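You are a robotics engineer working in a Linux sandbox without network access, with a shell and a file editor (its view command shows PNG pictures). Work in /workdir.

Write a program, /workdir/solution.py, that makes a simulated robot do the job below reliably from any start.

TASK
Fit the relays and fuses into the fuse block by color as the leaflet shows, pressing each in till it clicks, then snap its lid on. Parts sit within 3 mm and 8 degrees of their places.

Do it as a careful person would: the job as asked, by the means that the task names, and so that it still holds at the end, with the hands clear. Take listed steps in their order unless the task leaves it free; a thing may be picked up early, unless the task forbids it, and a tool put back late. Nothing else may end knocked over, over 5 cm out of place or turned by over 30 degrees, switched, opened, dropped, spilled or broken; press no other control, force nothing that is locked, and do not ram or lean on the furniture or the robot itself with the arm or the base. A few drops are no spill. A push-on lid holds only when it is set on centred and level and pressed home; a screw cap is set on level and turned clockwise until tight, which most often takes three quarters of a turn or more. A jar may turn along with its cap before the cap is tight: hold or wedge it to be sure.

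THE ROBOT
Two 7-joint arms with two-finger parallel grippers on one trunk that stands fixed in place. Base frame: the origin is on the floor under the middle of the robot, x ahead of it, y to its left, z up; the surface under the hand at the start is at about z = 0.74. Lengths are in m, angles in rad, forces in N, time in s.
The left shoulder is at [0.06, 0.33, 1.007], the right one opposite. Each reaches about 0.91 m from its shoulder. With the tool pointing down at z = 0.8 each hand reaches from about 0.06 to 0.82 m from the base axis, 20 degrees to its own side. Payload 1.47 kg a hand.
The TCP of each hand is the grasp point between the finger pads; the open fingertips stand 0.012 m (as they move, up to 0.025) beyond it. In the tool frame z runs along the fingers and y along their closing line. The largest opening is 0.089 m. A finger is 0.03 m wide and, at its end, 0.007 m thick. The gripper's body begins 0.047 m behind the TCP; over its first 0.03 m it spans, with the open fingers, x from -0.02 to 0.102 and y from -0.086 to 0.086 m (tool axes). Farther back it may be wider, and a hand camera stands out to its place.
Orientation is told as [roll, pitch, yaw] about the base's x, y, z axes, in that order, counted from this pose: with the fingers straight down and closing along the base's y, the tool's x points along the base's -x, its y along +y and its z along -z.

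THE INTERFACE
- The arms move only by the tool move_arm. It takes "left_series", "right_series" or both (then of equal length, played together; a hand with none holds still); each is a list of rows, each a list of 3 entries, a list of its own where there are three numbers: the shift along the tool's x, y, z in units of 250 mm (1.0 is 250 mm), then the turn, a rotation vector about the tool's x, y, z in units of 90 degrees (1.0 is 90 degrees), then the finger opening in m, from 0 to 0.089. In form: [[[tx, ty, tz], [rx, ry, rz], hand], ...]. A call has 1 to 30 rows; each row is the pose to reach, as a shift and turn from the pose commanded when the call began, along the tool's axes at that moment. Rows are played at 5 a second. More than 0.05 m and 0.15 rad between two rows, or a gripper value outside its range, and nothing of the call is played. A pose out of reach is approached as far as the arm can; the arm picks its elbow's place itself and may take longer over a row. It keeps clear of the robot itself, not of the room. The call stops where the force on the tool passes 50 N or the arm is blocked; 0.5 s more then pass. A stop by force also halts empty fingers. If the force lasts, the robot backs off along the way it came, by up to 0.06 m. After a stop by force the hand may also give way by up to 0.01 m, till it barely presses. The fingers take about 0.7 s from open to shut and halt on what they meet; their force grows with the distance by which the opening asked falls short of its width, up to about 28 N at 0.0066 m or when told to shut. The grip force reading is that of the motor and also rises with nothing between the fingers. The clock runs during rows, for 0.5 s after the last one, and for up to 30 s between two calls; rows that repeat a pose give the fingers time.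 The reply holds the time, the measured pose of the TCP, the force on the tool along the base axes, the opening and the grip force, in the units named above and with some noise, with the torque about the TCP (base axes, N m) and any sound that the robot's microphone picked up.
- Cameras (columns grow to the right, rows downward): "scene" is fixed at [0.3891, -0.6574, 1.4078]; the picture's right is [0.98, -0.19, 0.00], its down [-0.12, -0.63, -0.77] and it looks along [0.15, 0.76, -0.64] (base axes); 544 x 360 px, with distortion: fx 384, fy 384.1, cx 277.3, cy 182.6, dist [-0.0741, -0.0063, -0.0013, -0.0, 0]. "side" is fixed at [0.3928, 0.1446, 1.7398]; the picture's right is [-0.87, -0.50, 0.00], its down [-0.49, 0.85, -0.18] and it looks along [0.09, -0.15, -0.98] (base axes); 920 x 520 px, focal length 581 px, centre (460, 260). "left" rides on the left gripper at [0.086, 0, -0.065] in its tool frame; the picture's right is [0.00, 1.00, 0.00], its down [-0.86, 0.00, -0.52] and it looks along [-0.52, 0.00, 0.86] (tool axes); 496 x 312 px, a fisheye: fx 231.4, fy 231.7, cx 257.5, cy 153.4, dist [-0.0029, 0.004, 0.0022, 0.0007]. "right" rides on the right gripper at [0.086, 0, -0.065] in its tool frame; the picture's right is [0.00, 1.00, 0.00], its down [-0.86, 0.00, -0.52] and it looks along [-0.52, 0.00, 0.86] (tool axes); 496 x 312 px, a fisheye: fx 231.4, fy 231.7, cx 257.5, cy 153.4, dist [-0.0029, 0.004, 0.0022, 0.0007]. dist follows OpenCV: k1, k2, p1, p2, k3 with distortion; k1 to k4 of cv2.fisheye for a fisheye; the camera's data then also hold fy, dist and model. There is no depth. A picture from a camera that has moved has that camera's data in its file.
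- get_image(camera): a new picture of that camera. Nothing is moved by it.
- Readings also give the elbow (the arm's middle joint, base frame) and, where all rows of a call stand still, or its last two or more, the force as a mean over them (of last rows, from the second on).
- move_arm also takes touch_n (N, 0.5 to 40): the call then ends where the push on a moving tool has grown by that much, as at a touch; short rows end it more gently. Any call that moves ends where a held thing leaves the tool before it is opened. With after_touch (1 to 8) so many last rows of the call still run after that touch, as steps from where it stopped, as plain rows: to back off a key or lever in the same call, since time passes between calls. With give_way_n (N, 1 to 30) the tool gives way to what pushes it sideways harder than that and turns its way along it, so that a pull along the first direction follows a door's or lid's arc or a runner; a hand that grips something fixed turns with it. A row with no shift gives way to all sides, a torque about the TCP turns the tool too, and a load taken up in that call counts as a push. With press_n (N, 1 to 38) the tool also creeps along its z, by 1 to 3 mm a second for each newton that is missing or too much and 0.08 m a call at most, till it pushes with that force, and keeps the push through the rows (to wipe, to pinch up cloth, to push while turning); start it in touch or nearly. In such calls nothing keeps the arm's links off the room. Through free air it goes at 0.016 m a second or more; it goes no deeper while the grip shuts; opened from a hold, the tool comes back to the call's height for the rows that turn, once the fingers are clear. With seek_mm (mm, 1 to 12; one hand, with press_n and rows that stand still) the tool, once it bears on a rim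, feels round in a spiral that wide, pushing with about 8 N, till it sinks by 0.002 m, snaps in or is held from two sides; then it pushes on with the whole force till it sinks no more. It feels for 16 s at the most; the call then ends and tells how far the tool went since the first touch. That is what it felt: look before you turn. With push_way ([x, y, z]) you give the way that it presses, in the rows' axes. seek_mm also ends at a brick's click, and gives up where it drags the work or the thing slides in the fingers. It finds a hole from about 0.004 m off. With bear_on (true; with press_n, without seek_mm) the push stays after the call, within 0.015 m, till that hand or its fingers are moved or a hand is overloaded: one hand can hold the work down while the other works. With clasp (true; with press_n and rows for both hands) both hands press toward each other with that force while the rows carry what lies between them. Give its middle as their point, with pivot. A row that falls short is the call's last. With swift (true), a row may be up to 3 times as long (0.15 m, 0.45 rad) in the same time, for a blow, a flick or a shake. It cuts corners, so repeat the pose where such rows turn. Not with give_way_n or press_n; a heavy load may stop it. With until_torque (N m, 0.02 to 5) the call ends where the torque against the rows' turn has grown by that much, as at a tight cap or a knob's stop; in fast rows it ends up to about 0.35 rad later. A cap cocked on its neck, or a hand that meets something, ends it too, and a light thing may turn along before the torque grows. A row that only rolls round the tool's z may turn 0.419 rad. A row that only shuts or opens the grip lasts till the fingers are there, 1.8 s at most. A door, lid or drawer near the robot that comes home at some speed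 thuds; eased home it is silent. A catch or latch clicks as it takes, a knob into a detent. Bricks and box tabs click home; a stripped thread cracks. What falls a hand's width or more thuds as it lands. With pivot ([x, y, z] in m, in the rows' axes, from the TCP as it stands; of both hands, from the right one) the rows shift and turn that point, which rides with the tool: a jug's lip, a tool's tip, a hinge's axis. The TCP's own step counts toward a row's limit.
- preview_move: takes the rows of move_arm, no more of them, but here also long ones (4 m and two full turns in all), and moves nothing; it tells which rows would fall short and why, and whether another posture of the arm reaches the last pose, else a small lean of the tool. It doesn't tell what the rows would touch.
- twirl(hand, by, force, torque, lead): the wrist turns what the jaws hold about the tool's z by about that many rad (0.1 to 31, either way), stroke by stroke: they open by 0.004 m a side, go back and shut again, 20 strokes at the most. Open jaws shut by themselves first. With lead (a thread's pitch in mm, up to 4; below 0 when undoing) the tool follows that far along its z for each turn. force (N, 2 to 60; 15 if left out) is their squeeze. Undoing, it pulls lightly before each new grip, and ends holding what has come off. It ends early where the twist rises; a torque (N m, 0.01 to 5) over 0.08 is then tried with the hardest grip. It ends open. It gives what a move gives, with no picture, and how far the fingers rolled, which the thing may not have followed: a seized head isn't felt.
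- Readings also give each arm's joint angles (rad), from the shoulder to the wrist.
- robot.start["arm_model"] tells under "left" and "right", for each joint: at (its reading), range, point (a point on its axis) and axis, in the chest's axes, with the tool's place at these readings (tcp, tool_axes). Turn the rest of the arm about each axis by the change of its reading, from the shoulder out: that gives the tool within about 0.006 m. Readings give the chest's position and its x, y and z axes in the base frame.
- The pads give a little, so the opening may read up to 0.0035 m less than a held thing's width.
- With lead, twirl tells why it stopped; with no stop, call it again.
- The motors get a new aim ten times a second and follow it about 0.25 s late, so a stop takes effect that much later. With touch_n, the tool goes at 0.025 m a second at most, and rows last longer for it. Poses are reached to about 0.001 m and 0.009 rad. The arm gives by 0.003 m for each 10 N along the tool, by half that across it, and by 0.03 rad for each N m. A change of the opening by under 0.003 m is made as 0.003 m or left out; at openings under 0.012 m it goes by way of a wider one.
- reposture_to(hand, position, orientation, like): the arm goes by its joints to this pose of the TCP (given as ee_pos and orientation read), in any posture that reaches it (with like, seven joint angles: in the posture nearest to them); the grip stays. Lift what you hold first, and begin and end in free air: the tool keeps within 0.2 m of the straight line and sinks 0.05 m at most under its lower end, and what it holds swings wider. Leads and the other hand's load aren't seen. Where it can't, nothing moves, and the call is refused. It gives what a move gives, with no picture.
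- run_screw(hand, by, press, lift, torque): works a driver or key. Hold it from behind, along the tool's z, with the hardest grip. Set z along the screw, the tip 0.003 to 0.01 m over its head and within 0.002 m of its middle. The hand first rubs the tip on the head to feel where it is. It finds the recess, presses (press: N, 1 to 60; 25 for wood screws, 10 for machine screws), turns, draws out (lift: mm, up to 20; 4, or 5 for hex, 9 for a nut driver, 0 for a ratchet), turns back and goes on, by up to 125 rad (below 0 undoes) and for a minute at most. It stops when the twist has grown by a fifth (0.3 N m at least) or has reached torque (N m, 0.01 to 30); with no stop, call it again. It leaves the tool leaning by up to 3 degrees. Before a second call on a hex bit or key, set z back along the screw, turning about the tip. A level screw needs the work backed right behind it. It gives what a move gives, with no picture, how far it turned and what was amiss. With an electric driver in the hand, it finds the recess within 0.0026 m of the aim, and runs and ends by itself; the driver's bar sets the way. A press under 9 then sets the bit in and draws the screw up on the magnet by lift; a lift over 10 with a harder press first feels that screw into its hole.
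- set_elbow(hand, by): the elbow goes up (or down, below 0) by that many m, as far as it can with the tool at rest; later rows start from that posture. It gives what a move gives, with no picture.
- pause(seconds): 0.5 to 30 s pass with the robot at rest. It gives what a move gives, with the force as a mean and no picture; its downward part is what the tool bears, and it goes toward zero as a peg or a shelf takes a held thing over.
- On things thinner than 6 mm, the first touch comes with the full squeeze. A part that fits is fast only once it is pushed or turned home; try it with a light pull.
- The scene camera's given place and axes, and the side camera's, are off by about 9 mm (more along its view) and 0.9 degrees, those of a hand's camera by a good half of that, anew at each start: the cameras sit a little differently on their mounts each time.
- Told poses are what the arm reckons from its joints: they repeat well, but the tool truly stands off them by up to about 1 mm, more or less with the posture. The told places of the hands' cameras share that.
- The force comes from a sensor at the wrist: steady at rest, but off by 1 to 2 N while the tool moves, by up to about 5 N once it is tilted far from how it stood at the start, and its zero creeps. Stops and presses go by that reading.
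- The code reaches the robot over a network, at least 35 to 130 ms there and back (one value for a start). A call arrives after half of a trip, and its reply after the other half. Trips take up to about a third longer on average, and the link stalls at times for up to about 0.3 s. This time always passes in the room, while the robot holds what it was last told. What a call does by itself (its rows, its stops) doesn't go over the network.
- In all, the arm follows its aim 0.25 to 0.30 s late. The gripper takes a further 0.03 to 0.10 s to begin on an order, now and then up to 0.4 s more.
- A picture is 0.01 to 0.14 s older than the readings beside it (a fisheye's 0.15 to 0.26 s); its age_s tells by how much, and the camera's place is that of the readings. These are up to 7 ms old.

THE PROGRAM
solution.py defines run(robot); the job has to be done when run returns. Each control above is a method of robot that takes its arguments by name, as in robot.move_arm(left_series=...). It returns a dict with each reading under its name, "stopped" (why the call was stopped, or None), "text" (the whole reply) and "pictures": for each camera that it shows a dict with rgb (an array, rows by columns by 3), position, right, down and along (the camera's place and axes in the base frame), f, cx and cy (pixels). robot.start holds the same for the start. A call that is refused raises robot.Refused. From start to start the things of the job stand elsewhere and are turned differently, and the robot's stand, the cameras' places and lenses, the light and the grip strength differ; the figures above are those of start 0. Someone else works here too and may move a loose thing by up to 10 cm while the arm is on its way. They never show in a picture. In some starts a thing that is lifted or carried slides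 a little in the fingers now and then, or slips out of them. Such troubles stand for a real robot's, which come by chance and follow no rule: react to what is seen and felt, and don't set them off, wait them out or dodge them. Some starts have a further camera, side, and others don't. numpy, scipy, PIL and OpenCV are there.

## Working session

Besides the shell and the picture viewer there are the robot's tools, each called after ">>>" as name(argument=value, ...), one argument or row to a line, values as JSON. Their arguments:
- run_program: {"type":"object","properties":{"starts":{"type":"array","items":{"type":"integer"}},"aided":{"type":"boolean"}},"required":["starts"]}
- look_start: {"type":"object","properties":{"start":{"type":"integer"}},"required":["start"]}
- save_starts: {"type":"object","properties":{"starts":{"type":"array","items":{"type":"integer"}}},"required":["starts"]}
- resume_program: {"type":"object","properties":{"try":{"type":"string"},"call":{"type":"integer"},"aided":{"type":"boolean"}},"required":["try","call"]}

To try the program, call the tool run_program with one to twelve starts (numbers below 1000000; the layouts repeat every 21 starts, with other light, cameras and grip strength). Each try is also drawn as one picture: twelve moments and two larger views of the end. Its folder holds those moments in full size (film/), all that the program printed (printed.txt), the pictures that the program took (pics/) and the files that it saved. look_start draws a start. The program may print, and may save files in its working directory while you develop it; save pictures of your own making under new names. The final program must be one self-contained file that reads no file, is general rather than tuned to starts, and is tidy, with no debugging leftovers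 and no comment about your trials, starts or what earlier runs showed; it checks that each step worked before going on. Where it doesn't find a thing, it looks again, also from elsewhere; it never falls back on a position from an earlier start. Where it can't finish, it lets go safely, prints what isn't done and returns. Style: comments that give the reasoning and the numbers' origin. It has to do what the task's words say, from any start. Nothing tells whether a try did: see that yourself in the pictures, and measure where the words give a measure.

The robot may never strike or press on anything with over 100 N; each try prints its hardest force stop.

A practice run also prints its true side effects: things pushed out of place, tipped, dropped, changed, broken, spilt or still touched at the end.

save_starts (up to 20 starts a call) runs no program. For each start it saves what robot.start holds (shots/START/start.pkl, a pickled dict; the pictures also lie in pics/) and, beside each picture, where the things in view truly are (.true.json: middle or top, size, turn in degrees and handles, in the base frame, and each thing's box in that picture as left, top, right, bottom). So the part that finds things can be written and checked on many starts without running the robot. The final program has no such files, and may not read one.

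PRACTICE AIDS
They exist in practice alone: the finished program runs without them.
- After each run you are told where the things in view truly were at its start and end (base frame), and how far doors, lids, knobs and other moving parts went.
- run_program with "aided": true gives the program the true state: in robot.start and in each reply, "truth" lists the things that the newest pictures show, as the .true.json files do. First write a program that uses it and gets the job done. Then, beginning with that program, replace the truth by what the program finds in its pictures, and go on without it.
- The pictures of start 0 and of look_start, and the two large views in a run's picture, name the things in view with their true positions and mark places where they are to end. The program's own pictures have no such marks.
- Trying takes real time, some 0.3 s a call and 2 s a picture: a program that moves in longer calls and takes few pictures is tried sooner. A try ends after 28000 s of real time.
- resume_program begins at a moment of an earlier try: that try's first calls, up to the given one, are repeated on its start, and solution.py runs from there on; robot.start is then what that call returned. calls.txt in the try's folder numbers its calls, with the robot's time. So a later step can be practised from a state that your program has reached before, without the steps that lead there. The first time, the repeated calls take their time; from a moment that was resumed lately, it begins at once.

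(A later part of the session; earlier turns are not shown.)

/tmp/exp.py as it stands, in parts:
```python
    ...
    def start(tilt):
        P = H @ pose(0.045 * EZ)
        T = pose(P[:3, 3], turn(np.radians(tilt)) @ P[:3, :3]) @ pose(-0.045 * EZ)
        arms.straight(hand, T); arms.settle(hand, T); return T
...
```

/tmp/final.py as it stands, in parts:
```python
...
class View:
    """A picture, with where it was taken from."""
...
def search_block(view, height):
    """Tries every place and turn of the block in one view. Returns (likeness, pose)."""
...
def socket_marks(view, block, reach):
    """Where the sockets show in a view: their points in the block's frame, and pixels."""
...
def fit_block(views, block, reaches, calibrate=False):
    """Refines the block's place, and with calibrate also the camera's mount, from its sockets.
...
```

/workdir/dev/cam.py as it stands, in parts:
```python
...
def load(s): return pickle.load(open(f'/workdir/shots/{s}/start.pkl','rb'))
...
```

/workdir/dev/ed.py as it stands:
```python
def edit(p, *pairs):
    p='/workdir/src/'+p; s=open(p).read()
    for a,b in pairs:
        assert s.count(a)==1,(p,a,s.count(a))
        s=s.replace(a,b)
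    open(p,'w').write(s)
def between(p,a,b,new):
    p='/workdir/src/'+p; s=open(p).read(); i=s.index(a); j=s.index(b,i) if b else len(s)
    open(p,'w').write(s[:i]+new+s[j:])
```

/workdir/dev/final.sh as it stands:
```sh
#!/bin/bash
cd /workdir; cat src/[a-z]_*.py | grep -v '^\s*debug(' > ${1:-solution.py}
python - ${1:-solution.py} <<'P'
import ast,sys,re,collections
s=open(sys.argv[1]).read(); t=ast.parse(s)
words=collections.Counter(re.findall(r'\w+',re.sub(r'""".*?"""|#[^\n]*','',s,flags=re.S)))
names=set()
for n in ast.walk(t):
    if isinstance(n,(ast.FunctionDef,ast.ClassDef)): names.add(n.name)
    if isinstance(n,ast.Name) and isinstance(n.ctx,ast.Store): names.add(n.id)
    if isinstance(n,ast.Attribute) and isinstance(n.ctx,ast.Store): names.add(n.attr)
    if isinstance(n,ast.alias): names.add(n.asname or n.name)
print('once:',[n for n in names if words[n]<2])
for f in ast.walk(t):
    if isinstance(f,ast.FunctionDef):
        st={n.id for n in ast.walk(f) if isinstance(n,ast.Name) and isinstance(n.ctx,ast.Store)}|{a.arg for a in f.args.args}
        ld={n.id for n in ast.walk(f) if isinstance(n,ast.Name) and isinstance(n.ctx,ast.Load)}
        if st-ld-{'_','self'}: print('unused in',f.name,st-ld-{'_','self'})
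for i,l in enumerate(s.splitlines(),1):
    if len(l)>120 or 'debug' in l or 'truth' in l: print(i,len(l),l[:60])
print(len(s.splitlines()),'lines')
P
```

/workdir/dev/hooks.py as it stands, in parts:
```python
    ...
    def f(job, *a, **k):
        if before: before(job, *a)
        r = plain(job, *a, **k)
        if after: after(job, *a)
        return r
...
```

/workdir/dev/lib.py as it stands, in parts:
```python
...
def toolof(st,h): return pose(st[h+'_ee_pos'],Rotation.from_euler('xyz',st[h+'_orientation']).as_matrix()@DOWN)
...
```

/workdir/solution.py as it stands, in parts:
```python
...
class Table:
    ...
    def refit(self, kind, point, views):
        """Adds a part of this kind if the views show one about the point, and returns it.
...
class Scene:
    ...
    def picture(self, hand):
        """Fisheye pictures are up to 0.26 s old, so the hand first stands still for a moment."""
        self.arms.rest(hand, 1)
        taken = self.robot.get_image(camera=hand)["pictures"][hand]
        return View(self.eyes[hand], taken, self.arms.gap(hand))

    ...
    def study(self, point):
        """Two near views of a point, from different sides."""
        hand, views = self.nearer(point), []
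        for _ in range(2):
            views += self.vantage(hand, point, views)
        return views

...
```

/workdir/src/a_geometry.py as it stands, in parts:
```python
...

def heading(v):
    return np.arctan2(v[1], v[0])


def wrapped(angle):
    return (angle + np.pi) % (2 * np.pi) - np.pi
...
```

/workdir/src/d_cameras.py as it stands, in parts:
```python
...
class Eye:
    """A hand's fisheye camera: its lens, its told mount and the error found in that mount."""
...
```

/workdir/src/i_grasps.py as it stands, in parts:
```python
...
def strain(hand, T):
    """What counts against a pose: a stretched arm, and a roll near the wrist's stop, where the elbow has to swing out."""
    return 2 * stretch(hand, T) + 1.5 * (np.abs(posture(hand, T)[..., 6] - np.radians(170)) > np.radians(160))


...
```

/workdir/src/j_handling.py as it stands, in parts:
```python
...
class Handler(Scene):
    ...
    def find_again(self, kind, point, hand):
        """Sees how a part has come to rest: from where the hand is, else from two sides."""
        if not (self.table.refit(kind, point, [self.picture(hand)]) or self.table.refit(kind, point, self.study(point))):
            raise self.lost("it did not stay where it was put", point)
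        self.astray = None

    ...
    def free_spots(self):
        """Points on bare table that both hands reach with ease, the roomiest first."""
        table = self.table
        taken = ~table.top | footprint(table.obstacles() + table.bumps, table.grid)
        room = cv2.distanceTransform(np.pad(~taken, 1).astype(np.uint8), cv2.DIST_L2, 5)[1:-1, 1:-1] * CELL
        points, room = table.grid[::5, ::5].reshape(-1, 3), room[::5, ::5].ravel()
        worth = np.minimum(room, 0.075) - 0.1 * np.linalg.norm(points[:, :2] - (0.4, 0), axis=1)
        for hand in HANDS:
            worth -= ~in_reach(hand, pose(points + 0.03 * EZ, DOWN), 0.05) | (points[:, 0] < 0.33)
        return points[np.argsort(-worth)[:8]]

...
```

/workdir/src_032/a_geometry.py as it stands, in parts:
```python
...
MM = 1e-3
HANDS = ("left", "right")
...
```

```bash
cd /workdir; for s in 30 60; do grep -B6 -A3 "TROUBLE.*no proper hold" runs/034_start$s/debug.txt | cut -c1-190; echo; done; grep -c "tamp" runs/034_*/debug.txt; grep -h "found" runs/034_*/debug.txt | awk '{print $3,$4}' | sort -k1,1 -k2,2n | awk '{a[$1]=a[$1]" "$2} END{for(k in a) print k,substr(a[k],1,40)}'; grep -h " drag " runs/034_*/debug.txt | cut -c1-100
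```

```text
 369    found teal 0.67 [ 0.374 -0.083  0.751] False [-1.  0.  0.]
 369 teal pass right room 7.0 worth 8.2 t 625.7
 373    confirm teal 0.67 0.71 [ 0.1 -0.8]
 379    take right pass short 0.4 [-0.2  0.1  0.3]
 380    gap 0.0 of 16.0 [-0.1  0.1  0.4]
 382 teal part: the fingers got no proper hold
 382 TROUBLE teal part the fingers got no proper hold 
 392    found teal 0.72 [ 0.426 -0.111  0.751] False [-1.  0.  0.]
 392 teal pass right room 7.0 worth 8.2 t 660.3
 396    confirm teal 0.72 0.72 [0.  0.3]

 453    refit yellow [('1.29', [-5.0, -7.0, -2.0], [0.0, 1.0, 0.0])]
 453 yellow move left room 3.5 worth 3.6 t 706.7
 457    confirm yellow 1.29 1.47 [ 0.  -0.3]
 464    take left move short 0.9 [0.1 0.8 0.3]
 466    gap 22.1 of 34.0 [0.5 1.4 5.2]
 468 yellow part: the fingers got no proper hold
 468 TROUBLE yellow part the fingers got no proper hold 
 479    confirm lid 0.51 [-0.9 -0.2]
 479    confirm red 1.20 1.42 [-0.2 -0.5]
 479    confirm orange 0.98 0.65 [ 0.1 -0.2]

runs/034_start30/debug.txt:0
runs/034_start52/debug.txt:0
runs/034_start57/debug.txt:0
runs/034_start58/debug.txt:0
runs/034_start59/debug.txt:0
runs/034_start60/debug.txt:0
runs/034_start61/debug.txt:0
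runs/034_start62/debug.txt:0
orange  0.98 1.04 1.05 1.10 1.11 1.30 1.35 1.46
purple  0.68 0.79 0.88 0.90 0.90 0.93 0.96 1.00
brown  0.77 0.89 0.90 0.97 1.03 1.06 1.07 1.08
red  1.07 1.11 1.13 1.14 1.16 1.20 1.26 1.29
grey  0.67 0.70 0.70 0.73 0.82 0.83 0.87 0.95
yellow  0.99 1.11 1.11 1.13 1.17 1.18 1.18 1.23
white  0.47 0.85 0.86 0.87 0.95 1.05 1.13 1.15
black  0.34 0.58 0.60 0.68 0.68 0.71 0.73 0.73
teal  0.67 0.72 0.90 0.98 1.00 1.06 1.07 1.09
green  0.94 1.03 1.05 1.06 1.20 1.22 1.23 1.32
blue  0.98 1.05 1.08 1.09 1.10 1.11 1.16 1.32
 326 purple drag right room 12.4 worth 1.3 t 525.9
 337    drag right short 3.1 [-0.048 -0.013  0.   ]
 449 blue drag left room 9.0 worth 1.2 t 717.8
 457    drag left short 3.0 [-0.009  0.034  0.   ]
 438 yellow drag left room 4.7 worth 0.8 t 682.3
 446    drag left short 5.5 [0.03  0.017 0.   ]
 361 green drag left room 6.5 worth 0.9 t 607.6
 369    drag left short 3.1 [ 0.034 -0.009  0.   ]
```

```bash
cd /workdir/dev; python - <<'E'
from ed import *
edit('a_geometry.py',('''def heading(v):
    return np.arctan2(v[1], v[0])


''',''))
edit('i_grasps.py',('''"""What counts against a pose: a stretched arm, and a roll near the wrist's stop, where the elbow has to swing out."""''',
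 '''"""What counts against a pose: a stretched arm, and a roll near the wrist's stop, which swings the elbow out."""'''))
edit('j_handling.py',('''        if not (self.table.refit(kind, point, [self.picture(hand)]) or self.table.refit(kind, point, self.study(point))):
''','''        table = self.table
        if not (table.refit(kind, point, [self.picture(hand)]) or table.refit(kind, point, self.study(point))):
'''))
E
echo 'def heading(v): return np.arctan2(v[1], v[0])' >> lib.py; ./final.sh; cp ../solution.py ../dev/final_035.py
```

```text
once: ['run']
unused in plan {'layer'}
2286 lines
```

>>> run_program(
  starts=[105,106,107,108,109,110,111,112],
)

```text
start 105: the program ran to its end; ended at 128 s after 85 calls; force stops 0; side effects: none; picture: runs/035_start105/film.png
truly, at the start (base frame, m): red fuse middle [0.633, 0.235, 0.762], turned 0.0 degrees; yellow fuse middle [0.455, 0.097, 0.744], turned 133.0 degrees; blue fuse middle [0.647, 0.313, 0.744], turned 99.0 degrees; green fuse middle [0.553, 0.235, 0.762], turned 0.0 degrees; brown fuse middle [0.332, 0.065, 0.744], turned 141.0 degrees; orange fuse middle [0.611, 0.163, 0.744], turned 48.0 degrees; white fuse middle [0.728, 0.181, 0.744], turned -176.0 degrees; black relay middle [0.672, -0.282, 0.754], turned -45.0 degrees; grey relay middle [0.577, -0.293, 0.754], turned -8.0 degrees; black relay middle [0.506, -0.249, 0.754], turned -10.0 degrees; purple relay middle [0.735, -0.245, 0.748], turned 6.0 degrees; teal relay middle [0.449, -0.034, 0.748], turned -111.0 degrees; fuse block lid middle [0.7, 0.03, 0.767], turned -90.0 degrees; spacer sleeve middle [0.503, -0.39, 0.751], turned -90.0 degrees; carbon drag washer middle [0.58, -0.393, 0.761], turned -90.0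 degrees; knurled handle nut middle [0.658, -0.385, 0.746], turned -90.0 degrees
truly, at the end (base frame, m): red fuse middle [0.633, 0.235, 0.762], turned 0.0 degrees; yellow fuse middle [0.455, 0.097, 0.744], turned 133.0 degrees; blue fuse middle [0.647, 0.313, 0.744], turned 99.0 degrees; green fuse middle [0.553, 0.235, 0.762], turned 0.0 degrees; brown fuse middle [0.332, 0.065, 0.744], turned 141.0 degrees; orange fuse middle [0.611, 0.163, 0.744], turned 48.0 degrees; white fuse middle [0.728, 0.181, 0.744], turned -176.0 degrees; black relay middle [0.672, -0.282, 0.754], turned -45.0 degrees; grey relay middle [0.577, -0.293, 0.754], turned -8.0 degrees; black relay middle [0.506, -0.249, 0.754], turned -10.0 degrees; purple relay middle [0.735, -0.245, 0.748], turned 6.0 degrees; teal relay middle [0.449, -0.034, 0.748], turned -111.0 degrees; fuse block lid middle [0.7, 0.03, 0.767], turned -90.0 degrees; main gear middle [0.503, -0.465, 0.744], turned -90.0 degrees; spacer sleeve middle [0.503, -0.39, 0.751], turned -90.0 degrees; decoy wing middle [0.466, 0.6, 0.759], turned -180.0 degrees
looking round: the left camera could not be calibrated
looking round: the left camera could not be calibrated
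looking round: the left camera could not be calibrated
Not done: nothing is fitted

start 106: the program ran to its end; ended at 1417 s after 898 calls; force stops 0; side effects: none; picture: runs/035_start106/film.png
truly, at the start (base frame, m): red fuse middle [0.697, 0.196, 0.744], turned 168.0 degrees; yellow fuse middle [0.404, 0.098, 0.744], turned 19.0 degrees; blue fuse middle [0.755, 0.189, 0.744], turned 65.0 degrees; green fuse middle [0.524, 0.164, 0.748], turned 151.0 degrees; brown fuse middle [0.312, 0.131, 0.744], turned -169.0 degrees; orange fuse middle [0.613, 0.127, 0.744], turned -62.0 degrees; white fuse middle [0.639, 0.188, 0.744], turned -102.0 degrees; black relay middle [0.612, -0.275, 0.754], turned 87.0 degrees; grey relay middle [0.47, -0.249, 0.754], turned -162.0 degrees; black relay middle [0.343, -0.165, 0.754], turned 43.0 degrees; purple relay middle [0.757, -0.263, 0.748], turned 2.0 degrees; teal relay middle [0.633, -0.211, 0.748], turned 6.0 degrees; fuse block lid middle [0.7, 0.03, 0.767], turned -90.0 degrees; decoy battery middle [0.713, 0.521, 0.757], turned 0.0 degrees; decoy wing middle [0.466, 0.6, 0.759], turned -180.0 degrees; decoy battery middle [0.713, 0.583, 0.757], turned 0.0 degrees
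truly, at the end (base frame, m): red fuse middle [0.511, 0.114, 0.775], turned 90.0 degrees; yellow fuse middle [0.511, 0.086, 0.775], turned 90.0 degrees; blue fuse middle [0.511, 0.058, 0.775], turned 90.0 degrees; green fuse middle [0.511, 0.03, 0.775], turned -90.0 degrees; brown fuse middle [0.511, 0.002, 0.775], turned 90.0 degrees; orange fuse middle [0.511, -0.026, 0.775], turned -90.0 degrees; white fuse middle [0.511, -0.054, 0.775], turned 90.0 degrees; black relay middle [0.565, 0.02, 0.777], turned -90.0 degrees; black relay middle [0.565, 0.112, 0.777], turned -90.0 degrees; purple relay middle [0.565, -0.022, 0.777], turned -90.0 degrees; teal relay middle [0.565, -0.058, 0.777], turned 90.0 degrees; fuse block lid middle [0.54, 0.03, 0.791], turned -90.0 degrees; main gear middle [0.503, -0.465, 0.744], turned -90.0 degrees; spacer sleeve middle [0.503, -0.39, 0.751], turned -90.0 degrees; decoy wing middle [0.466, 0.6, 0.759], turned -180.0 degrees; steel drag washer middle [0.58, -0.457, 0.761], turned -90.0 degrees
red part: the fingers got no proper hold
All parts are fitted and the lid is snapped on.

start 107: the program ran to its end; ended at 1474 s after 919 calls; force stops 0; side effects: none; picture: runs/035_start107/film.png
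truly, at the start (base frame, m): red fuse middle [0.617, 0.141, 0.744], turned 132.0 degrees; yellow fuse middle [0.412, 0.053, 0.744], turned -37.0 degrees; blue fuse middle [0.775, 0.206, 0.744], turned 141.0 degrees; green fuse middle [0.533, 0.136, 0.744], turned -98.0 degrees; brown fuse middle [0.319, 0.049, 0.744], turned -61.0 degrees; orange fuse middle [0.594, 0.119, 0.744], turned -141.0 degrees; white fuse middle [0.726, 0.142, 0.744], turned 174.0 degrees; black relay middle [0.622, -0.174, 0.754], turned 130.0 degrees; grey relay middle [0.482, -0.295, 0.754], turned 172.0 degrees; black relay middle [0.413, -0.175, 0.754], turned -85.0 degrees; purple relay middle [0.727, -0.166, 0.748], turned -64.0 degrees; teal relay middle [0.472, -0.174, 0.748], turned 146.0 degrees; fuse block lid middle [0.7, -0.02, 0.767], turned -90.0 degrees; spacer sleeve middle [0.503, -0.44, 0.751], turned -90.0 degrees; carbon drag washer middle [0.58, -0.443, 0.761], turned -90.0 degrees
truly, at the end (base frame, m): red fuse middle [0.511, 0.064, 0.775], turned 90.0 degrees; blue fuse middle [0.511, 0.008, 0.775], turned -90.0 degrees; green fuse middle [0.511, -0.02, 0.775], turned 90.0 degrees; orange fuse middle [0.511, -0.076, 0.775], turned -90.0 degrees; white fuse middle [0.511, -0.104, 0.775], turned 90.0 degrees; black relay middle [0.565, -0.03, 0.777], turned -90.0 degrees; grey relay middle [0.565, 0.016, 0.777], turned -90.0 degrees; black relay middle [0.565, 0.062, 0.777], turned -90.0 degrees; purple relay middle [0.565, -0.072, 0.777], turned -90.0 degrees; teal relay middle [0.565, -0.108, 0.777], turned -90.0 degrees; fuse block lid middle [0.54, -0.02, 0.791], turned -90.0 degrees; decoy wing middle [0.466, 0.55, 0.759], turned 180.0 degrees; spacer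 sleeve middle [0.503, -0.44, 0.751], turned -90.0 degrees; main gear middle [0.503, -0.515, 0.744], turned -90.0 degrees; carbon drag washer middle [0.58, -0.443, 0.761], turned -90.0 degrees; steel drag washer middle [0.58, -0.507, 0.761], turned -90.0 degrees
white part: it slipped out of the left hand
All parts are fitted and the lid is snapped on.

start 108: the program ran to its end; ended at 1972 s after 1144 calls; force stops 0; side effects: none; picture: runs/035_start108/film.png
truly, at the start (base frame, m): red fuse middle [0.52, 0.206, 0.744], turned 139.0 degrees; yellow fuse middle [0.341, 0.034, 0.744], turned -171.0 degrees; blue fuse middle [0.727, 0.082, 0.744], turned 8.0 degrees; green fuse middle [0.486, 0.091, 0.744], turned 171.0 degrees; brown fuse middle [0.425, -0.084, 0.744], turned -41.0 degrees; orange fuse middle [0.604, 0.082, 0.744], turned -134.0 degrees; white fuse middle [0.676, 0.18, 0.744], turned -79.0 degrees; black relay middle [0.597, -0.356, 0.754], turned -100.0 degrees; grey relay middle [0.568, -0.233, 0.754], turned -43.0 degrees; black relay middle [0.369, -0.234, 0.754], turned 75.0 degrees; purple relay middle [0.665, -0.351, 0.748], turned -29.0 degrees; teal relay middle [0.654, -0.238, 0.748], turned -2.0 degrees; fuse block lid middle [0.68, -0.08, 0.767], turned -85.0 degrees; decoy wing middle [0.466, 0.5, 0.759], turned -180.0 degrees; spacer sleeve middle [0.503, -0.49, 0.751], turned -90.0 degrees; carbon drag washer middle [0.58, -0.493, 0.761], turned -90.0 degrees
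truly, at the end (base frame, m): red fuse middle [0.511, 0.014, 0.775], turned -90.0 degrees; yellow fuse middle [0.511, -0.014, 0.776], turned -90.0 degrees; blue fuse middle [0.511, -0.042, 0.775], turned 90.0 degrees; green fuse middle [0.511, -0.07, 0.775], turned -90.0 degrees; brown fuse middle [0.511, -0.098, 0.775], turned -90.0 degrees; orange fuse middle [0.511, -0.126, 0.775], turned 90.0 degrees; white fuse middle [0.511, -0.154, 0.775], turned -90.0 degrees; black relay middle [0.565, -0.08, 0.777], turned -90.0 degrees; grey relay middle [0.565, -0.034, 0.777], turned -90.0 degrees; black relay middle [0.565, 0.012, 0.777], turned 90.0 degrees; purple relay middle [0.565, -0.122, 0.777], turned -90.0 degrees; teal relay middle [0.565, -0.158, 0.777], turned -90.0 degrees; fuse block lid middle [0.54, -0.07, 0.791], turned -90.0 degrees; decoy wing middle [0.466, 0.5, 0.759], turned -180.0 degrees; spacer sleeve middle [0.503, -0.49, 0.751], turned -90.0 degrees; main gear middle [0.503, -0.565, 0.744], turned -90.0 degrees
black part: it does not go into its socket
teal part: the fingers got no proper hold
green part: the fingers got no proper hold
green part: it did not stay where it was put
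blue part: the left hand was stopped on its way: stopped in row 7 (left hand): the held thing left the tool; the commanded pose is now the measured one
yellow part: it slipped out of the left hand
white part: it slipped out of the left hand
All parts are fitted and the lid is snapped on.

start 109: the program ran to its end; ended at 1457 s after 932 calls; force stops 0; side effects: none; picture: runs/035_start109/film.png
truly, at the start (base frame, m): red fuse middle [0.63, 0.292, 0.744], turned 102.0 degrees; yellow fuse middle [0.373, 0.077, 0.744], turned 13.0 degrees; blue fuse middle [0.744, 0.226, 0.744], turned 82.0 degrees; green fuse middle [0.544, 0.16, 0.751], turned 99.0 degrees; brown fuse middle [0.403, 0.133, 0.744], turned 100.0 degrees; orange fuse middle [0.596, 0.179, 0.744], turned 50.0 degrees; white fuse middle [0.707, 0.296, 0.744], turned 82.0 degrees; black relay middle [0.666, -0.22, 0.754], turned 160.0 degrees; grey relay middle [0.614, -0.29, 0.754], turned -126.0 degrees; black relay middle [0.418, -0.216, 0.754], turned 34.0 degrees; purple relay middle [0.809, -0.228, 0.748], turned -82.0 degrees; teal relay middle [0.683, -0.107, 0.748], turned -7.0 degrees; fuse block lid middle [0.698, 0.048, 0.767], turned -88.0 degrees; spacer sleeve middle [0.503, -0.39, 0.751], turned -90.0 degrees; carbon drag washer middle [0.58, -0.393, 0.761], turned -90.0 degrees
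truly, at the end (base frame, m): red fuse middle [0.511, 0.114, 0.775], turned 90.0 degrees; yellow fuse middle [0.511, 0.086, 0.775], turned 90.0 degrees; blue fuse middle [0.511, 0.058, 0.775], turned -90.0 degrees; green fuse middle [0.511, 0.03, 0.775], turned -90.0 degrees; brown fuse middle [0.511, 0.002, 0.775], turned 90.0 degrees; orange fuse middle [0.511, -0.026, 0.775], turned -90.0 degrees; white fuse middle [0.511, -0.054, 0.775], turned 90.0 degrees; black relay middle [0.565, 0.02, 0.777], turned 90.0 degrees; grey relay middle [0.565, 0.066, 0.777], turned -90.0 degrees; black relay middle [0.565, 0.112, 0.777], turned -90.0 degrees; purple relay middle [0.565, -0.022, 0.777], turned -90.0 degrees; teal relay middle [0.565, -0.058, 0.777], turned -90.0 degrees; fuse block lid middle [0.54, 0.03, 0.791], turned -90.0 degrees; main gear middle [0.503, -0.465, 0.744], turned -90.0 degrees; spacer sleeve middle [0.503, -0.39, 0.751], turned -90.0 degrees; decoy wing middle [0.466, 0.6, 0.759], turned -180.0 degrees
black part: it slipped out of the right hand
green part: it slipped out of the left hand
lid: it slipped out of the left hand
All parts are fitted and the lid is snapped on.

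start 110: the program ran to its end; ended at 1482 s after 906 calls; force stops 0; side effects: none; picture: runs/035_start110/film.png
truly, at the start (base frame, m): red fuse middle [0.683, 0.201, 0.744], turned 136.0 degrees; yellow fuse middle [0.404, 0.099, 0.744], turned 85.0 degrees; blue fuse middle [0.756, 0.093, 0.744], turned -132.0 degrees; green fuse middle [0.447, -0.041, 0.744], turned 35.0 degrees; brown fuse middle [0.409, 0.169, 0.744], turned 162.0 degrees; orange fuse middle [0.546, 0.209, 0.744], turned 88.0 degrees; white fuse middle [0.788, 0.18, 0.744], turned 93.0 degrees; black relay middle [0.651, -0.275, 0.764], turned 0.0 degrees; grey relay middle [0.535, -0.275, 0.764], turned 0.0 degrees; black relay middle [0.396, -0.11, 0.754], turned 23.0 degrees; purple relay middle [0.739, -0.222, 0.748], turned 54.0 degrees; teal relay middle [0.599, -0.222, 0.748], turned 49.0 degrees; fuse block lid middle [0.669, -0.064, 0.767], turned -90.0 degrees; decoy wing middle [0.466, 0.5, 0.759], turned 180.0 degrees; decoy battery middle [0.713, 0.421, 0.757], turned 0.0 degrees
truly, at the end (base frame, m): red fuse middle [0.511, 0.014, 0.775], turned 90.0 degrees; yellow fuse middle [0.511, -0.014, 0.775], turned 90.0 degrees; blue fuse middle [0.511, -0.042, 0.775], turned -90.0 degrees; green fuse middle [0.511, -0.07, 0.775], turned 90.0 degrees; brown fuse middle [0.511, -0.098, 0.775], turned -90.0 degrees; orange fuse middle [0.511, -0.126, 0.775], turned 90.0 degrees; white fuse middle [0.511, -0.154, 0.775], turned -90.0 degrees; black relay middle [0.565, 0.012, 0.777], turned 90.0 degrees; grey relay middle [0.565, -0.034, 0.777], turned 90.0 degrees; black relay middle [0.565, -0.08, 0.777], turned -90.0 degrees; purple relay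 middle [0.565, -0.122, 0.777], turned 90.0 degrees; teal relay middle [0.565, -0.158, 0.777], turned 90.0 degrees; fuse block lid middle [0.54, -0.07, 0.791], turned -90.0 degrees; decoy wing middle [0.466, 0.5, 0.759], turned 180.0 degrees; spacer sleeve middle [0.503, -0.49, 0.751], turned -90.0 degrees; main gear middle [0.503, -0.565, 0.744], turned -90.0 degrees
purple part: the right hand was stopped on its way: stopped in row 14 (left hand): the held thing left the tool; the commanded pose is now the measured one
blue part: the fingers got no proper hold
white part: the fingers got no proper hold
white part: the left hand was stopped on its way: stopped in row 13 (left hand): the held thing left the tool; the commanded pose is now the measured one
All parts are fitted and the lid is snapped on.

start 111: the program ran to its end; ended at 1307 s after 828 calls; force stops 0; side effects: none; picture: runs/035_start111/film.png
truly, at the start (base frame, m): red fuse middle [0.633, 0.185, 0.762], turned 0.0 degrees; yellow fuse middle [0.558, 0.251, 0.744], turned 90.0 degrees; blue fuse middle [0.73, 0.138, 0.744], turned -51.0 degrees; green fuse middle [0.46, -0.002, 0.744], turned 42.0 degrees; brown fuse middle [0.384, 0.18, 0.744], turned 103.0 degrees; orange fuse middle [0.609, 0.129, 0.744], turned 89.0 degrees; white fuse middle [0.696, 0.256, 0.744], turned 67.0 degrees; black relay middle [0.597, -0.282, 0.754], turned -115.0 degrees; grey relay middle [0.535, -0.225, 0.764], turned 0.0 degrees; black relay middle [0.532, -0.322, 0.754], turned 159.0 degrees; purple relay middle [0.685, -0.295, 0.748], turned 179.0 degrees; teal relay middle [0.619, -0.075, 0.748], turned -78.0 degrees; fuse block lid middle [0.7, -0.02, 0.767], turned -90.0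 degrees; spacer sleeve middle [0.503, -0.44, 0.751], turned -90.0 degrees; carbon drag washer middle [0.58, -0.443, 0.761], turned -90.0 degrees
truly, at the end (base frame, m): red fuse middle [0.511, 0.064, 0.775], turned 90.0 degrees; yellow fuse middle [0.511, 0.036, 0.775], turned 90.0 degrees; blue fuse middle [0.511, 0.008, 0.775], turned 90.0 degrees; brown fuse middle [0.511, -0.048, 0.775], turned 90.0 degrees; orange fuse middle [0.511, -0.076, 0.775], turned 90.0 degrees; white fuse middle [0.511, -0.104, 0.775], turned 90.0 degrees; black relay middle [0.565, -0.03, 0.777], turned -90.0 degrees; grey relay middle [0.565, 0.016, 0.777], turned -90.0 degrees; black relay middle [0.565, 0.062, 0.777], turned -90.0 degrees; purple relay middle [0.565, -0.072, 0.777], turned -90.0 degrees; teal relay middle [0.565, -0.108, 0.777], turned -90.0 degrees; fuse block lid middle [0.54, -0.02, 0.791], turned -90.0 degrees; spacer sleeve middle [0.503, -0.44, 0.751], turned -90.0 degrees; decoy wing middle [0.466, 0.55, 0.759], turned -180.0 degrees; main gear middle [0.503, -0.515, 0.744], turned -90.0 degrees; carbon drag washer middle [0.58, -0.443, 0.761], turned -90.0 degrees
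teal part: it slipped out of the right hand
teal part: it slipped out of the left hand
All parts are fitted and the lid is snapped on.

start 112: the program ran to its end; ended at 1369 s after 877 calls; force stops 0; side effects: none; picture: runs/035_start112/film.png
truly, at the start (base frame, m): red fuse middle [0.622, 0.16, 0.744], turned -136.0 degrees; yellow fuse middle [0.464, -0.01, 0.744], turned 148.0 degrees; blue fuse middle [0.744, 0.025, 0.744], turned -30.0 degrees; green fuse middle [0.594, 0.046, 0.744], turned 17.0 degrees; brown fuse middle [0.503, 0.124, 0.744], turned -13.0 degrees; orange fuse middle [0.677, 0.017, 0.744], turned -166.0 degrees; white fuse middle [0.768, 0.148, 0.744], turned 171.0 degrees; black relay middle [0.596, -0.411, 0.754], turned -170.0 degrees; grey relay middle [0.585, -0.325, 0.764], turned 0.0 degrees; black relay middle [0.476, -0.256, 0.754], turned 62.0 degrees; purple relay middle [0.747, -0.408, 0.748], turned 23.0 degrees; teal relay middle [0.54, -0.252, 0.748], turned 132.0 degrees; fuse block lid middle [0.727, -0.161, 0.767], turned -93.0 degrees; decoy wing middle [0.516, 0.45, 0.759], turned -180.0 degrees
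truly, at the end (base frame, m): red fuse middle [0.561, -0.036, 0.775], turned 90.0 degrees; yellow fuse middle [0.561, -0.064, 0.775], turned -90.0 degrees; blue fuse middle [0.561, -0.092, 0.775], turned -90.0 degrees; green fuse middle [0.561, -0.12, 0.775], turned 90.0 degrees; brown fuse middle [0.561, -0.148, 0.775], turned -90.0 degrees; orange fuse middle [0.561, -0.176, 0.775], turned 90.0 degrees; white fuse middle [0.561, -0.204, 0.775], turned 90.0 degrees; black relay middle [0.615, -0.13, 0.777], turned 90.0 degrees; grey relay middle [0.615, -0.084, 0.777], turned 90.0 degrees; black relay middle [0.615, -0.038, 0.777], turned -90.0 degrees; purple relay middle [0.615, -0.172, 0.777], turned 90.0 degrees; teal relay middle [0.615, -0.208, 0.777], turned 90.0 degrees; fuse block lid middle [0.59, -0.12, 0.791], turned -90.0 degrees; decoy wing middle [0.516, 0.45, 0.759], turned -180.0 degrees; spacer sleeve middle [0.553, -0.54, 0.751], turned -90.0 degrees; main gear middle [0.553, -0.615, 0.744], turned -90.0 degrees
All parts are fitted and the lid is snapped on.
```

```bash
cd /workdir; ls runs/035_start105/pics | grep png | tr '\n' ' '; python - <<'E'
import glob,cv2,numpy as np
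fs=sorted(glob.glob('runs/035_start105/pics/*left.png'))[:8]+['runs/035_start105/pics/000_right.png']
ims=[cv2.imread(f) for f in fs]
cv2.imwrite('/tmp/m.png',np.vstack([np.hstack(ims[i:i+3]) for i in range(0,9,3)]))
ims=[]
for s in (106,107,111):
    fs=sorted(glob.glob(f'runs/035_start{s}/pics/*.png'),key=lambda f:int(f.split('/')[-1].split('_')[0]))
    ims+=[cv2.imread(f) for f in fs[-4:-1]]
cv2.imwrite('/tmp/m2.png',np.vstack([np.hstack(ims[i:i+3]) for i in range(0,9,3)]))
E
```

```text
000_left.png 000_right.png 000_scene.png 000_side.png 008_left.png 011_left.png 015_left.png 019_left.png 024_left.png 029_left.png 033_left.png 038_left.png 045_left.png 048_left.png 052_left.png 055_left.png 059_left.png 062_left.png 066_left.png 069_left.png 074_left.png 078_left.png 081_left.png 085_left.png 088_left.png 092_left.png 095_left.png 099_left.png 
```

View /tmp/m.png

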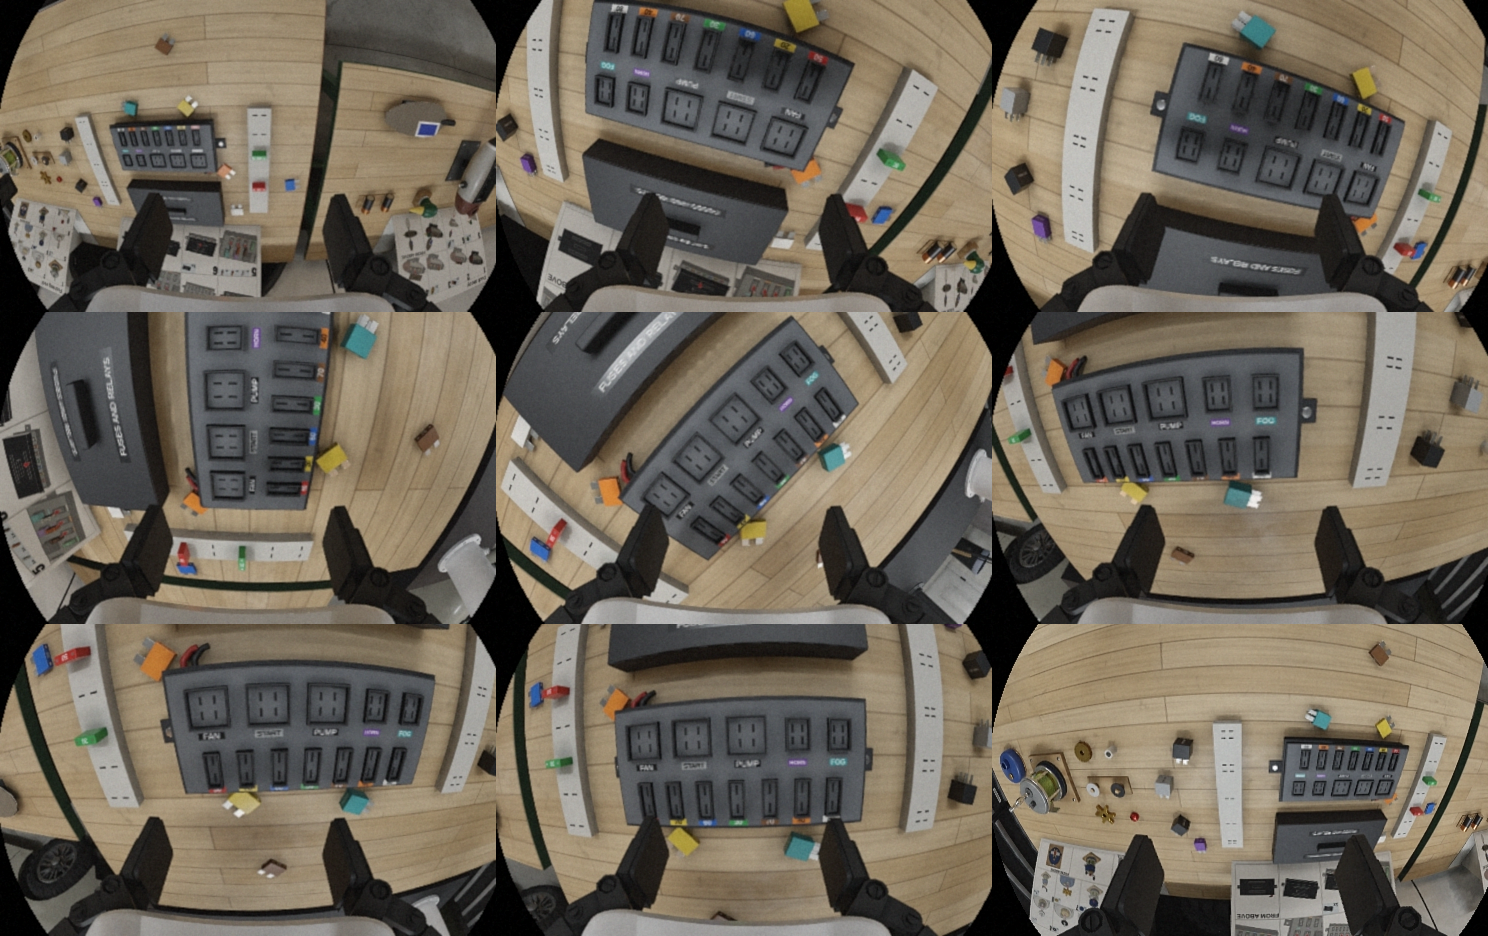

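View /tmp/m2.png

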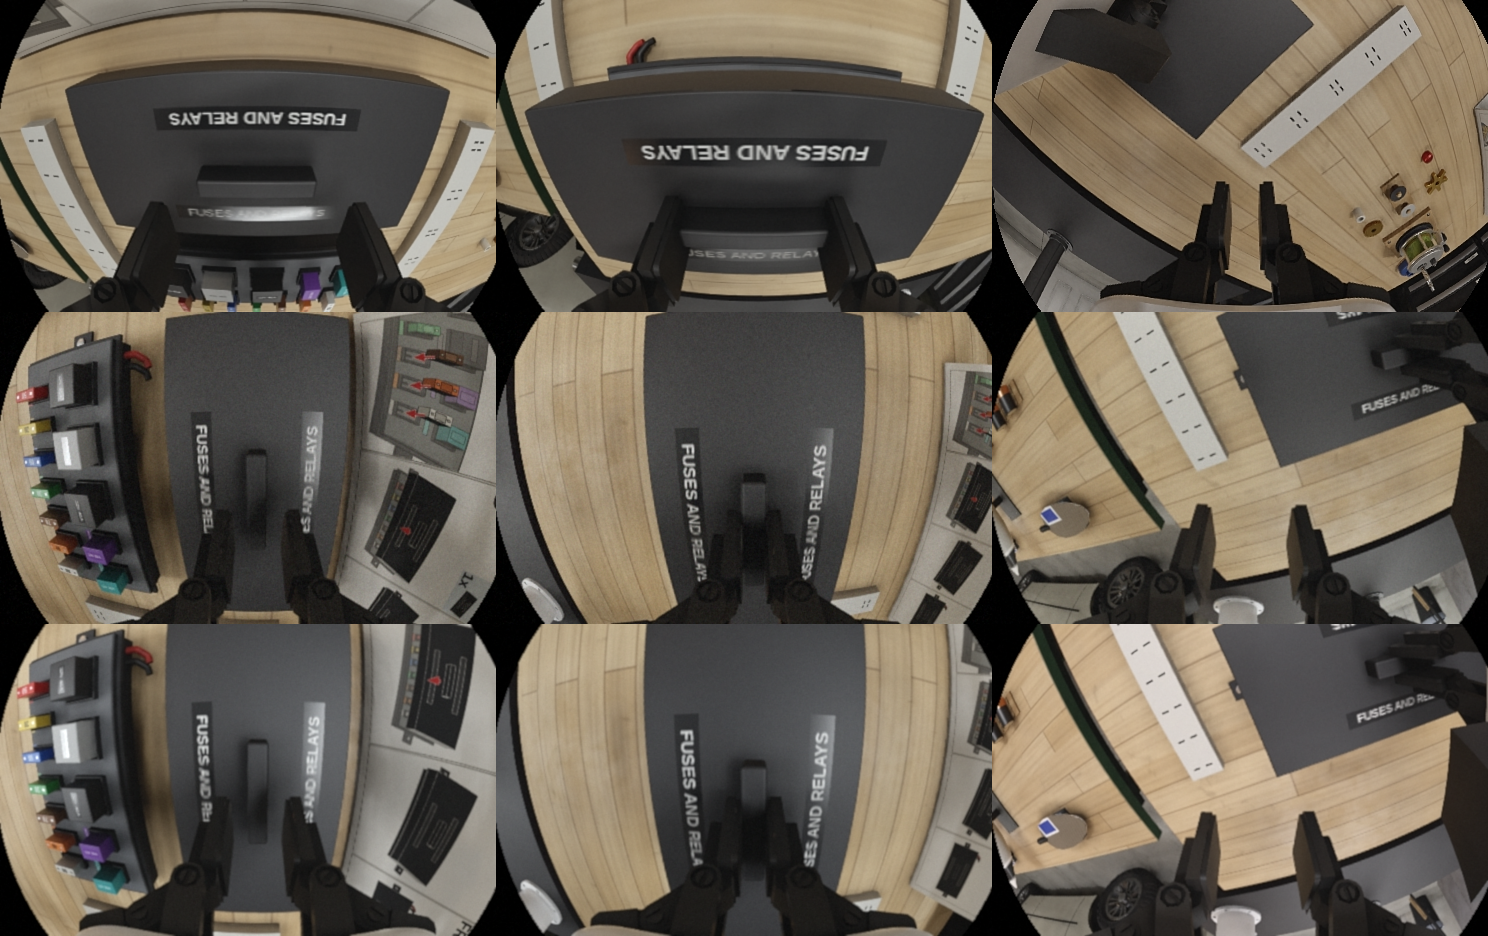

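```bash
cd /workdir/dev; export OMP_NUM_THREADS=1 OPENBLAS_NUM_THREADS=1; cat ../runs/035_start105/pics/000_left.json; echo; cat ../runs/035_start105/pics/008_left.json; echo; cat t_calib.py | head -30
```

```text
{"position": [0.319, 0.2249, 1.1459], "right": [0.0007, 1.0, -0.0007], "down": [0.855, -0.0002, 0.5187], "along": [0.5187, -0.001, -0.855], "f": 231.4, "cx": 257.5, "cy": 153.4, "fy": 231.7, "dist": [-0.0029, 0.004, 0.0022, 0.0007], "model": "fisheye", "age_s": 0.24}
{"position": [0.4929, 0.0551, 0.9398], "right": [-0.2975, 0.9547, -0.004], "down": [0.8167, 0.2567, 0.5167], "along": [0.4943, 0.1504, -0.8561], "f": 231.4, "cx": 257.5, "cy": 153.4, "fy": 231.7, "dist": [-0.0029, 0.004, 0.0022, 0.0007], "model": "fisheye", "age_s": 0.254}
import sys; sys.path.insert(0,'/workdir/dev')
from data import *
from multiprocessing import Pool
cv2.setNumThreads(1)
def job(d):
    L=getlog(d); st=L[0][2]; eyes={h:Eye(st['pictures'][h],toolof(st,h)) for h in HANDS}; V={h:[] for h in HANDS}; last=st
    for n,k,r in L[1:]:
        if n=='get_image' and len(V[k['camera']])<8: h=k['camera']; V[h].append(View(eyes[h],r['pictures'][h],last[h+'_finger_gap']))
        elif isinstance(r,dict) and 't' in r: last=r
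    t0=time.time()
    for h in HANDS:
        v=View(eyes[h],st['pictures'][h],.089); B,c,m=fit_block([v],search_block(v,.77)[1],(6,2))
        if c>=8 and m<1: break
    else: return d+' no block at first'
    out=d.split('/')[-1]
    for h in HANDS:
        B,c,m=fit_block(V[h],B,(13,13,13,6,3,2),True); out+=' | %d %.2f %s'%(c,m,(B[:3,3]*1e3).round(1))
    B,c,m=fit_block(V['left']+V['right'],B,(2,),True); out+=' || %d %.2f %s yaw %.2f t%.0f'%(c,m,(B[:3,3]*1e3).round(1),np.degrees(heading(B[:,0])),time.time()-t0)
    return out
if __name__=='__main__':
    for o in Pool(2).imap(job,sorted(glob.glob('/workdir/runs/01[456]_start*'))): print(o)
```

>>> save_starts(
  starts=[105],
)

```text
shots/105: start.pkl, pics/000_scene.true.json, pics/000_right.true.json, pics/000_left.true.json, pics/000_side.true.json
```

```bash
cd /workdir/dev; export OMP_NUM_THREADS=1 OPENBLAS_NUM_THREADS=1; cat > frompics.py <<'E'
from replay import *
def picture(f):
    d=json.load(open(f.replace('.png','.json'))); d['rgb']=cv2.imread(f)[...,::-1].copy(); return d
def pics(run,hand): return [picture(f) for f in sorted(glob.glob(f'/workdir/runs/{run}/pics/*_{hand}.png'),key=lambda f:int(f.split('/')[-1].split('_')[0]))]
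E
python - <<'E'
from frompics import *
st=pickle.load(open('/workdir/shots/105/start.pkl','rb'))
eyes={h:Eye(st['pictures'][h],toolof(st,h)) for h in HANDS}
for h in HANDS[::-1]:
    v=View(eyes[h],st['pictures'][h],.089); l,B=search_block(v,.77); print(h,l,B[:3,3],heading(B[:,0])); B,c,m=fit_block([v],B,(6,2)); print(c,m,B[:3,3],heading(B[:,0]))
V=[View(eyes['left'],p,.089) for p in pics('035_start105','left')[1:9]]
for r in (13,13,13,6,3,2):
    print([len(socket_marks(v,B,r*MM)[0]) for v in V])
    B,c,m=fit_block(V,B,(r,),True); print(r,c,m,B[:3,3],heading(B[:,0]),eyes['left'].error)
E
```

```text
right 0.41689401865005493 [0.5446 0.0293 0.77  ] 0.0
12 0.11421027829653577 [0.5424 0.026  0.775 ] -0.0054852789352915635
left 0.37201187014579773 [0.539  0.0265 0.77  ] 0.0
12 0.13922771007723786 [0.5455 0.022  0.7585] -0.003325126914579574
[11, 11, 0, 4, 5, 9, 4, 0]
13 44 0.5160548361967203 [0.5425 0.0161 0.7694] -0.0012347709192212604 [-0.0075  0.0019 -0.0138  0.0158  0.0054  0.0012]
[12, 11, 8, 8, 7, 8, 6, 0]
13 60 0.6018062036416467 [0.5429 0.0161 0.7705] -0.0010464148772259953 [-0.0071 -0.0026 -0.0153 -0.0102  0.0034 -0.0028]
[12, 11, 6, 9, 7, 8, 6, 0]
13 59 0.542615003576027 [0.5429 0.016  0.7704] -0.0011768465915849655 [-0.0069 -0.0041 -0.0154 -0.0176  0.0019 -0.003 ]
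[12, 11, 0, 1, 6, 6, 5, 0]
6 41 0.33148246774281825 [0.5427 0.016  0.77  ] -0.0003432239300267324 [-0.0069 -0.0009 -0.0146 -0.0004  0.002  -0.0013]
[12, 11, 0, 0, 6, 6, 5, 0]
3 40 0.31312834127354355 [0.5427 0.016  0.7701] -0.0009094982882226981 [-0.0068 -0.0009 -0.0147 -0.0006  0.0014 -0.0016]
[12, 11, 0, 0, 6, 6, 5, 0]
2 40 0.3160568919563007 [0.5427 0.016  0.7701] -0.0009113754305787514 [-0.0068 -0.0009 -0.0147 -0.0006  0.0014 -0.0016]
```

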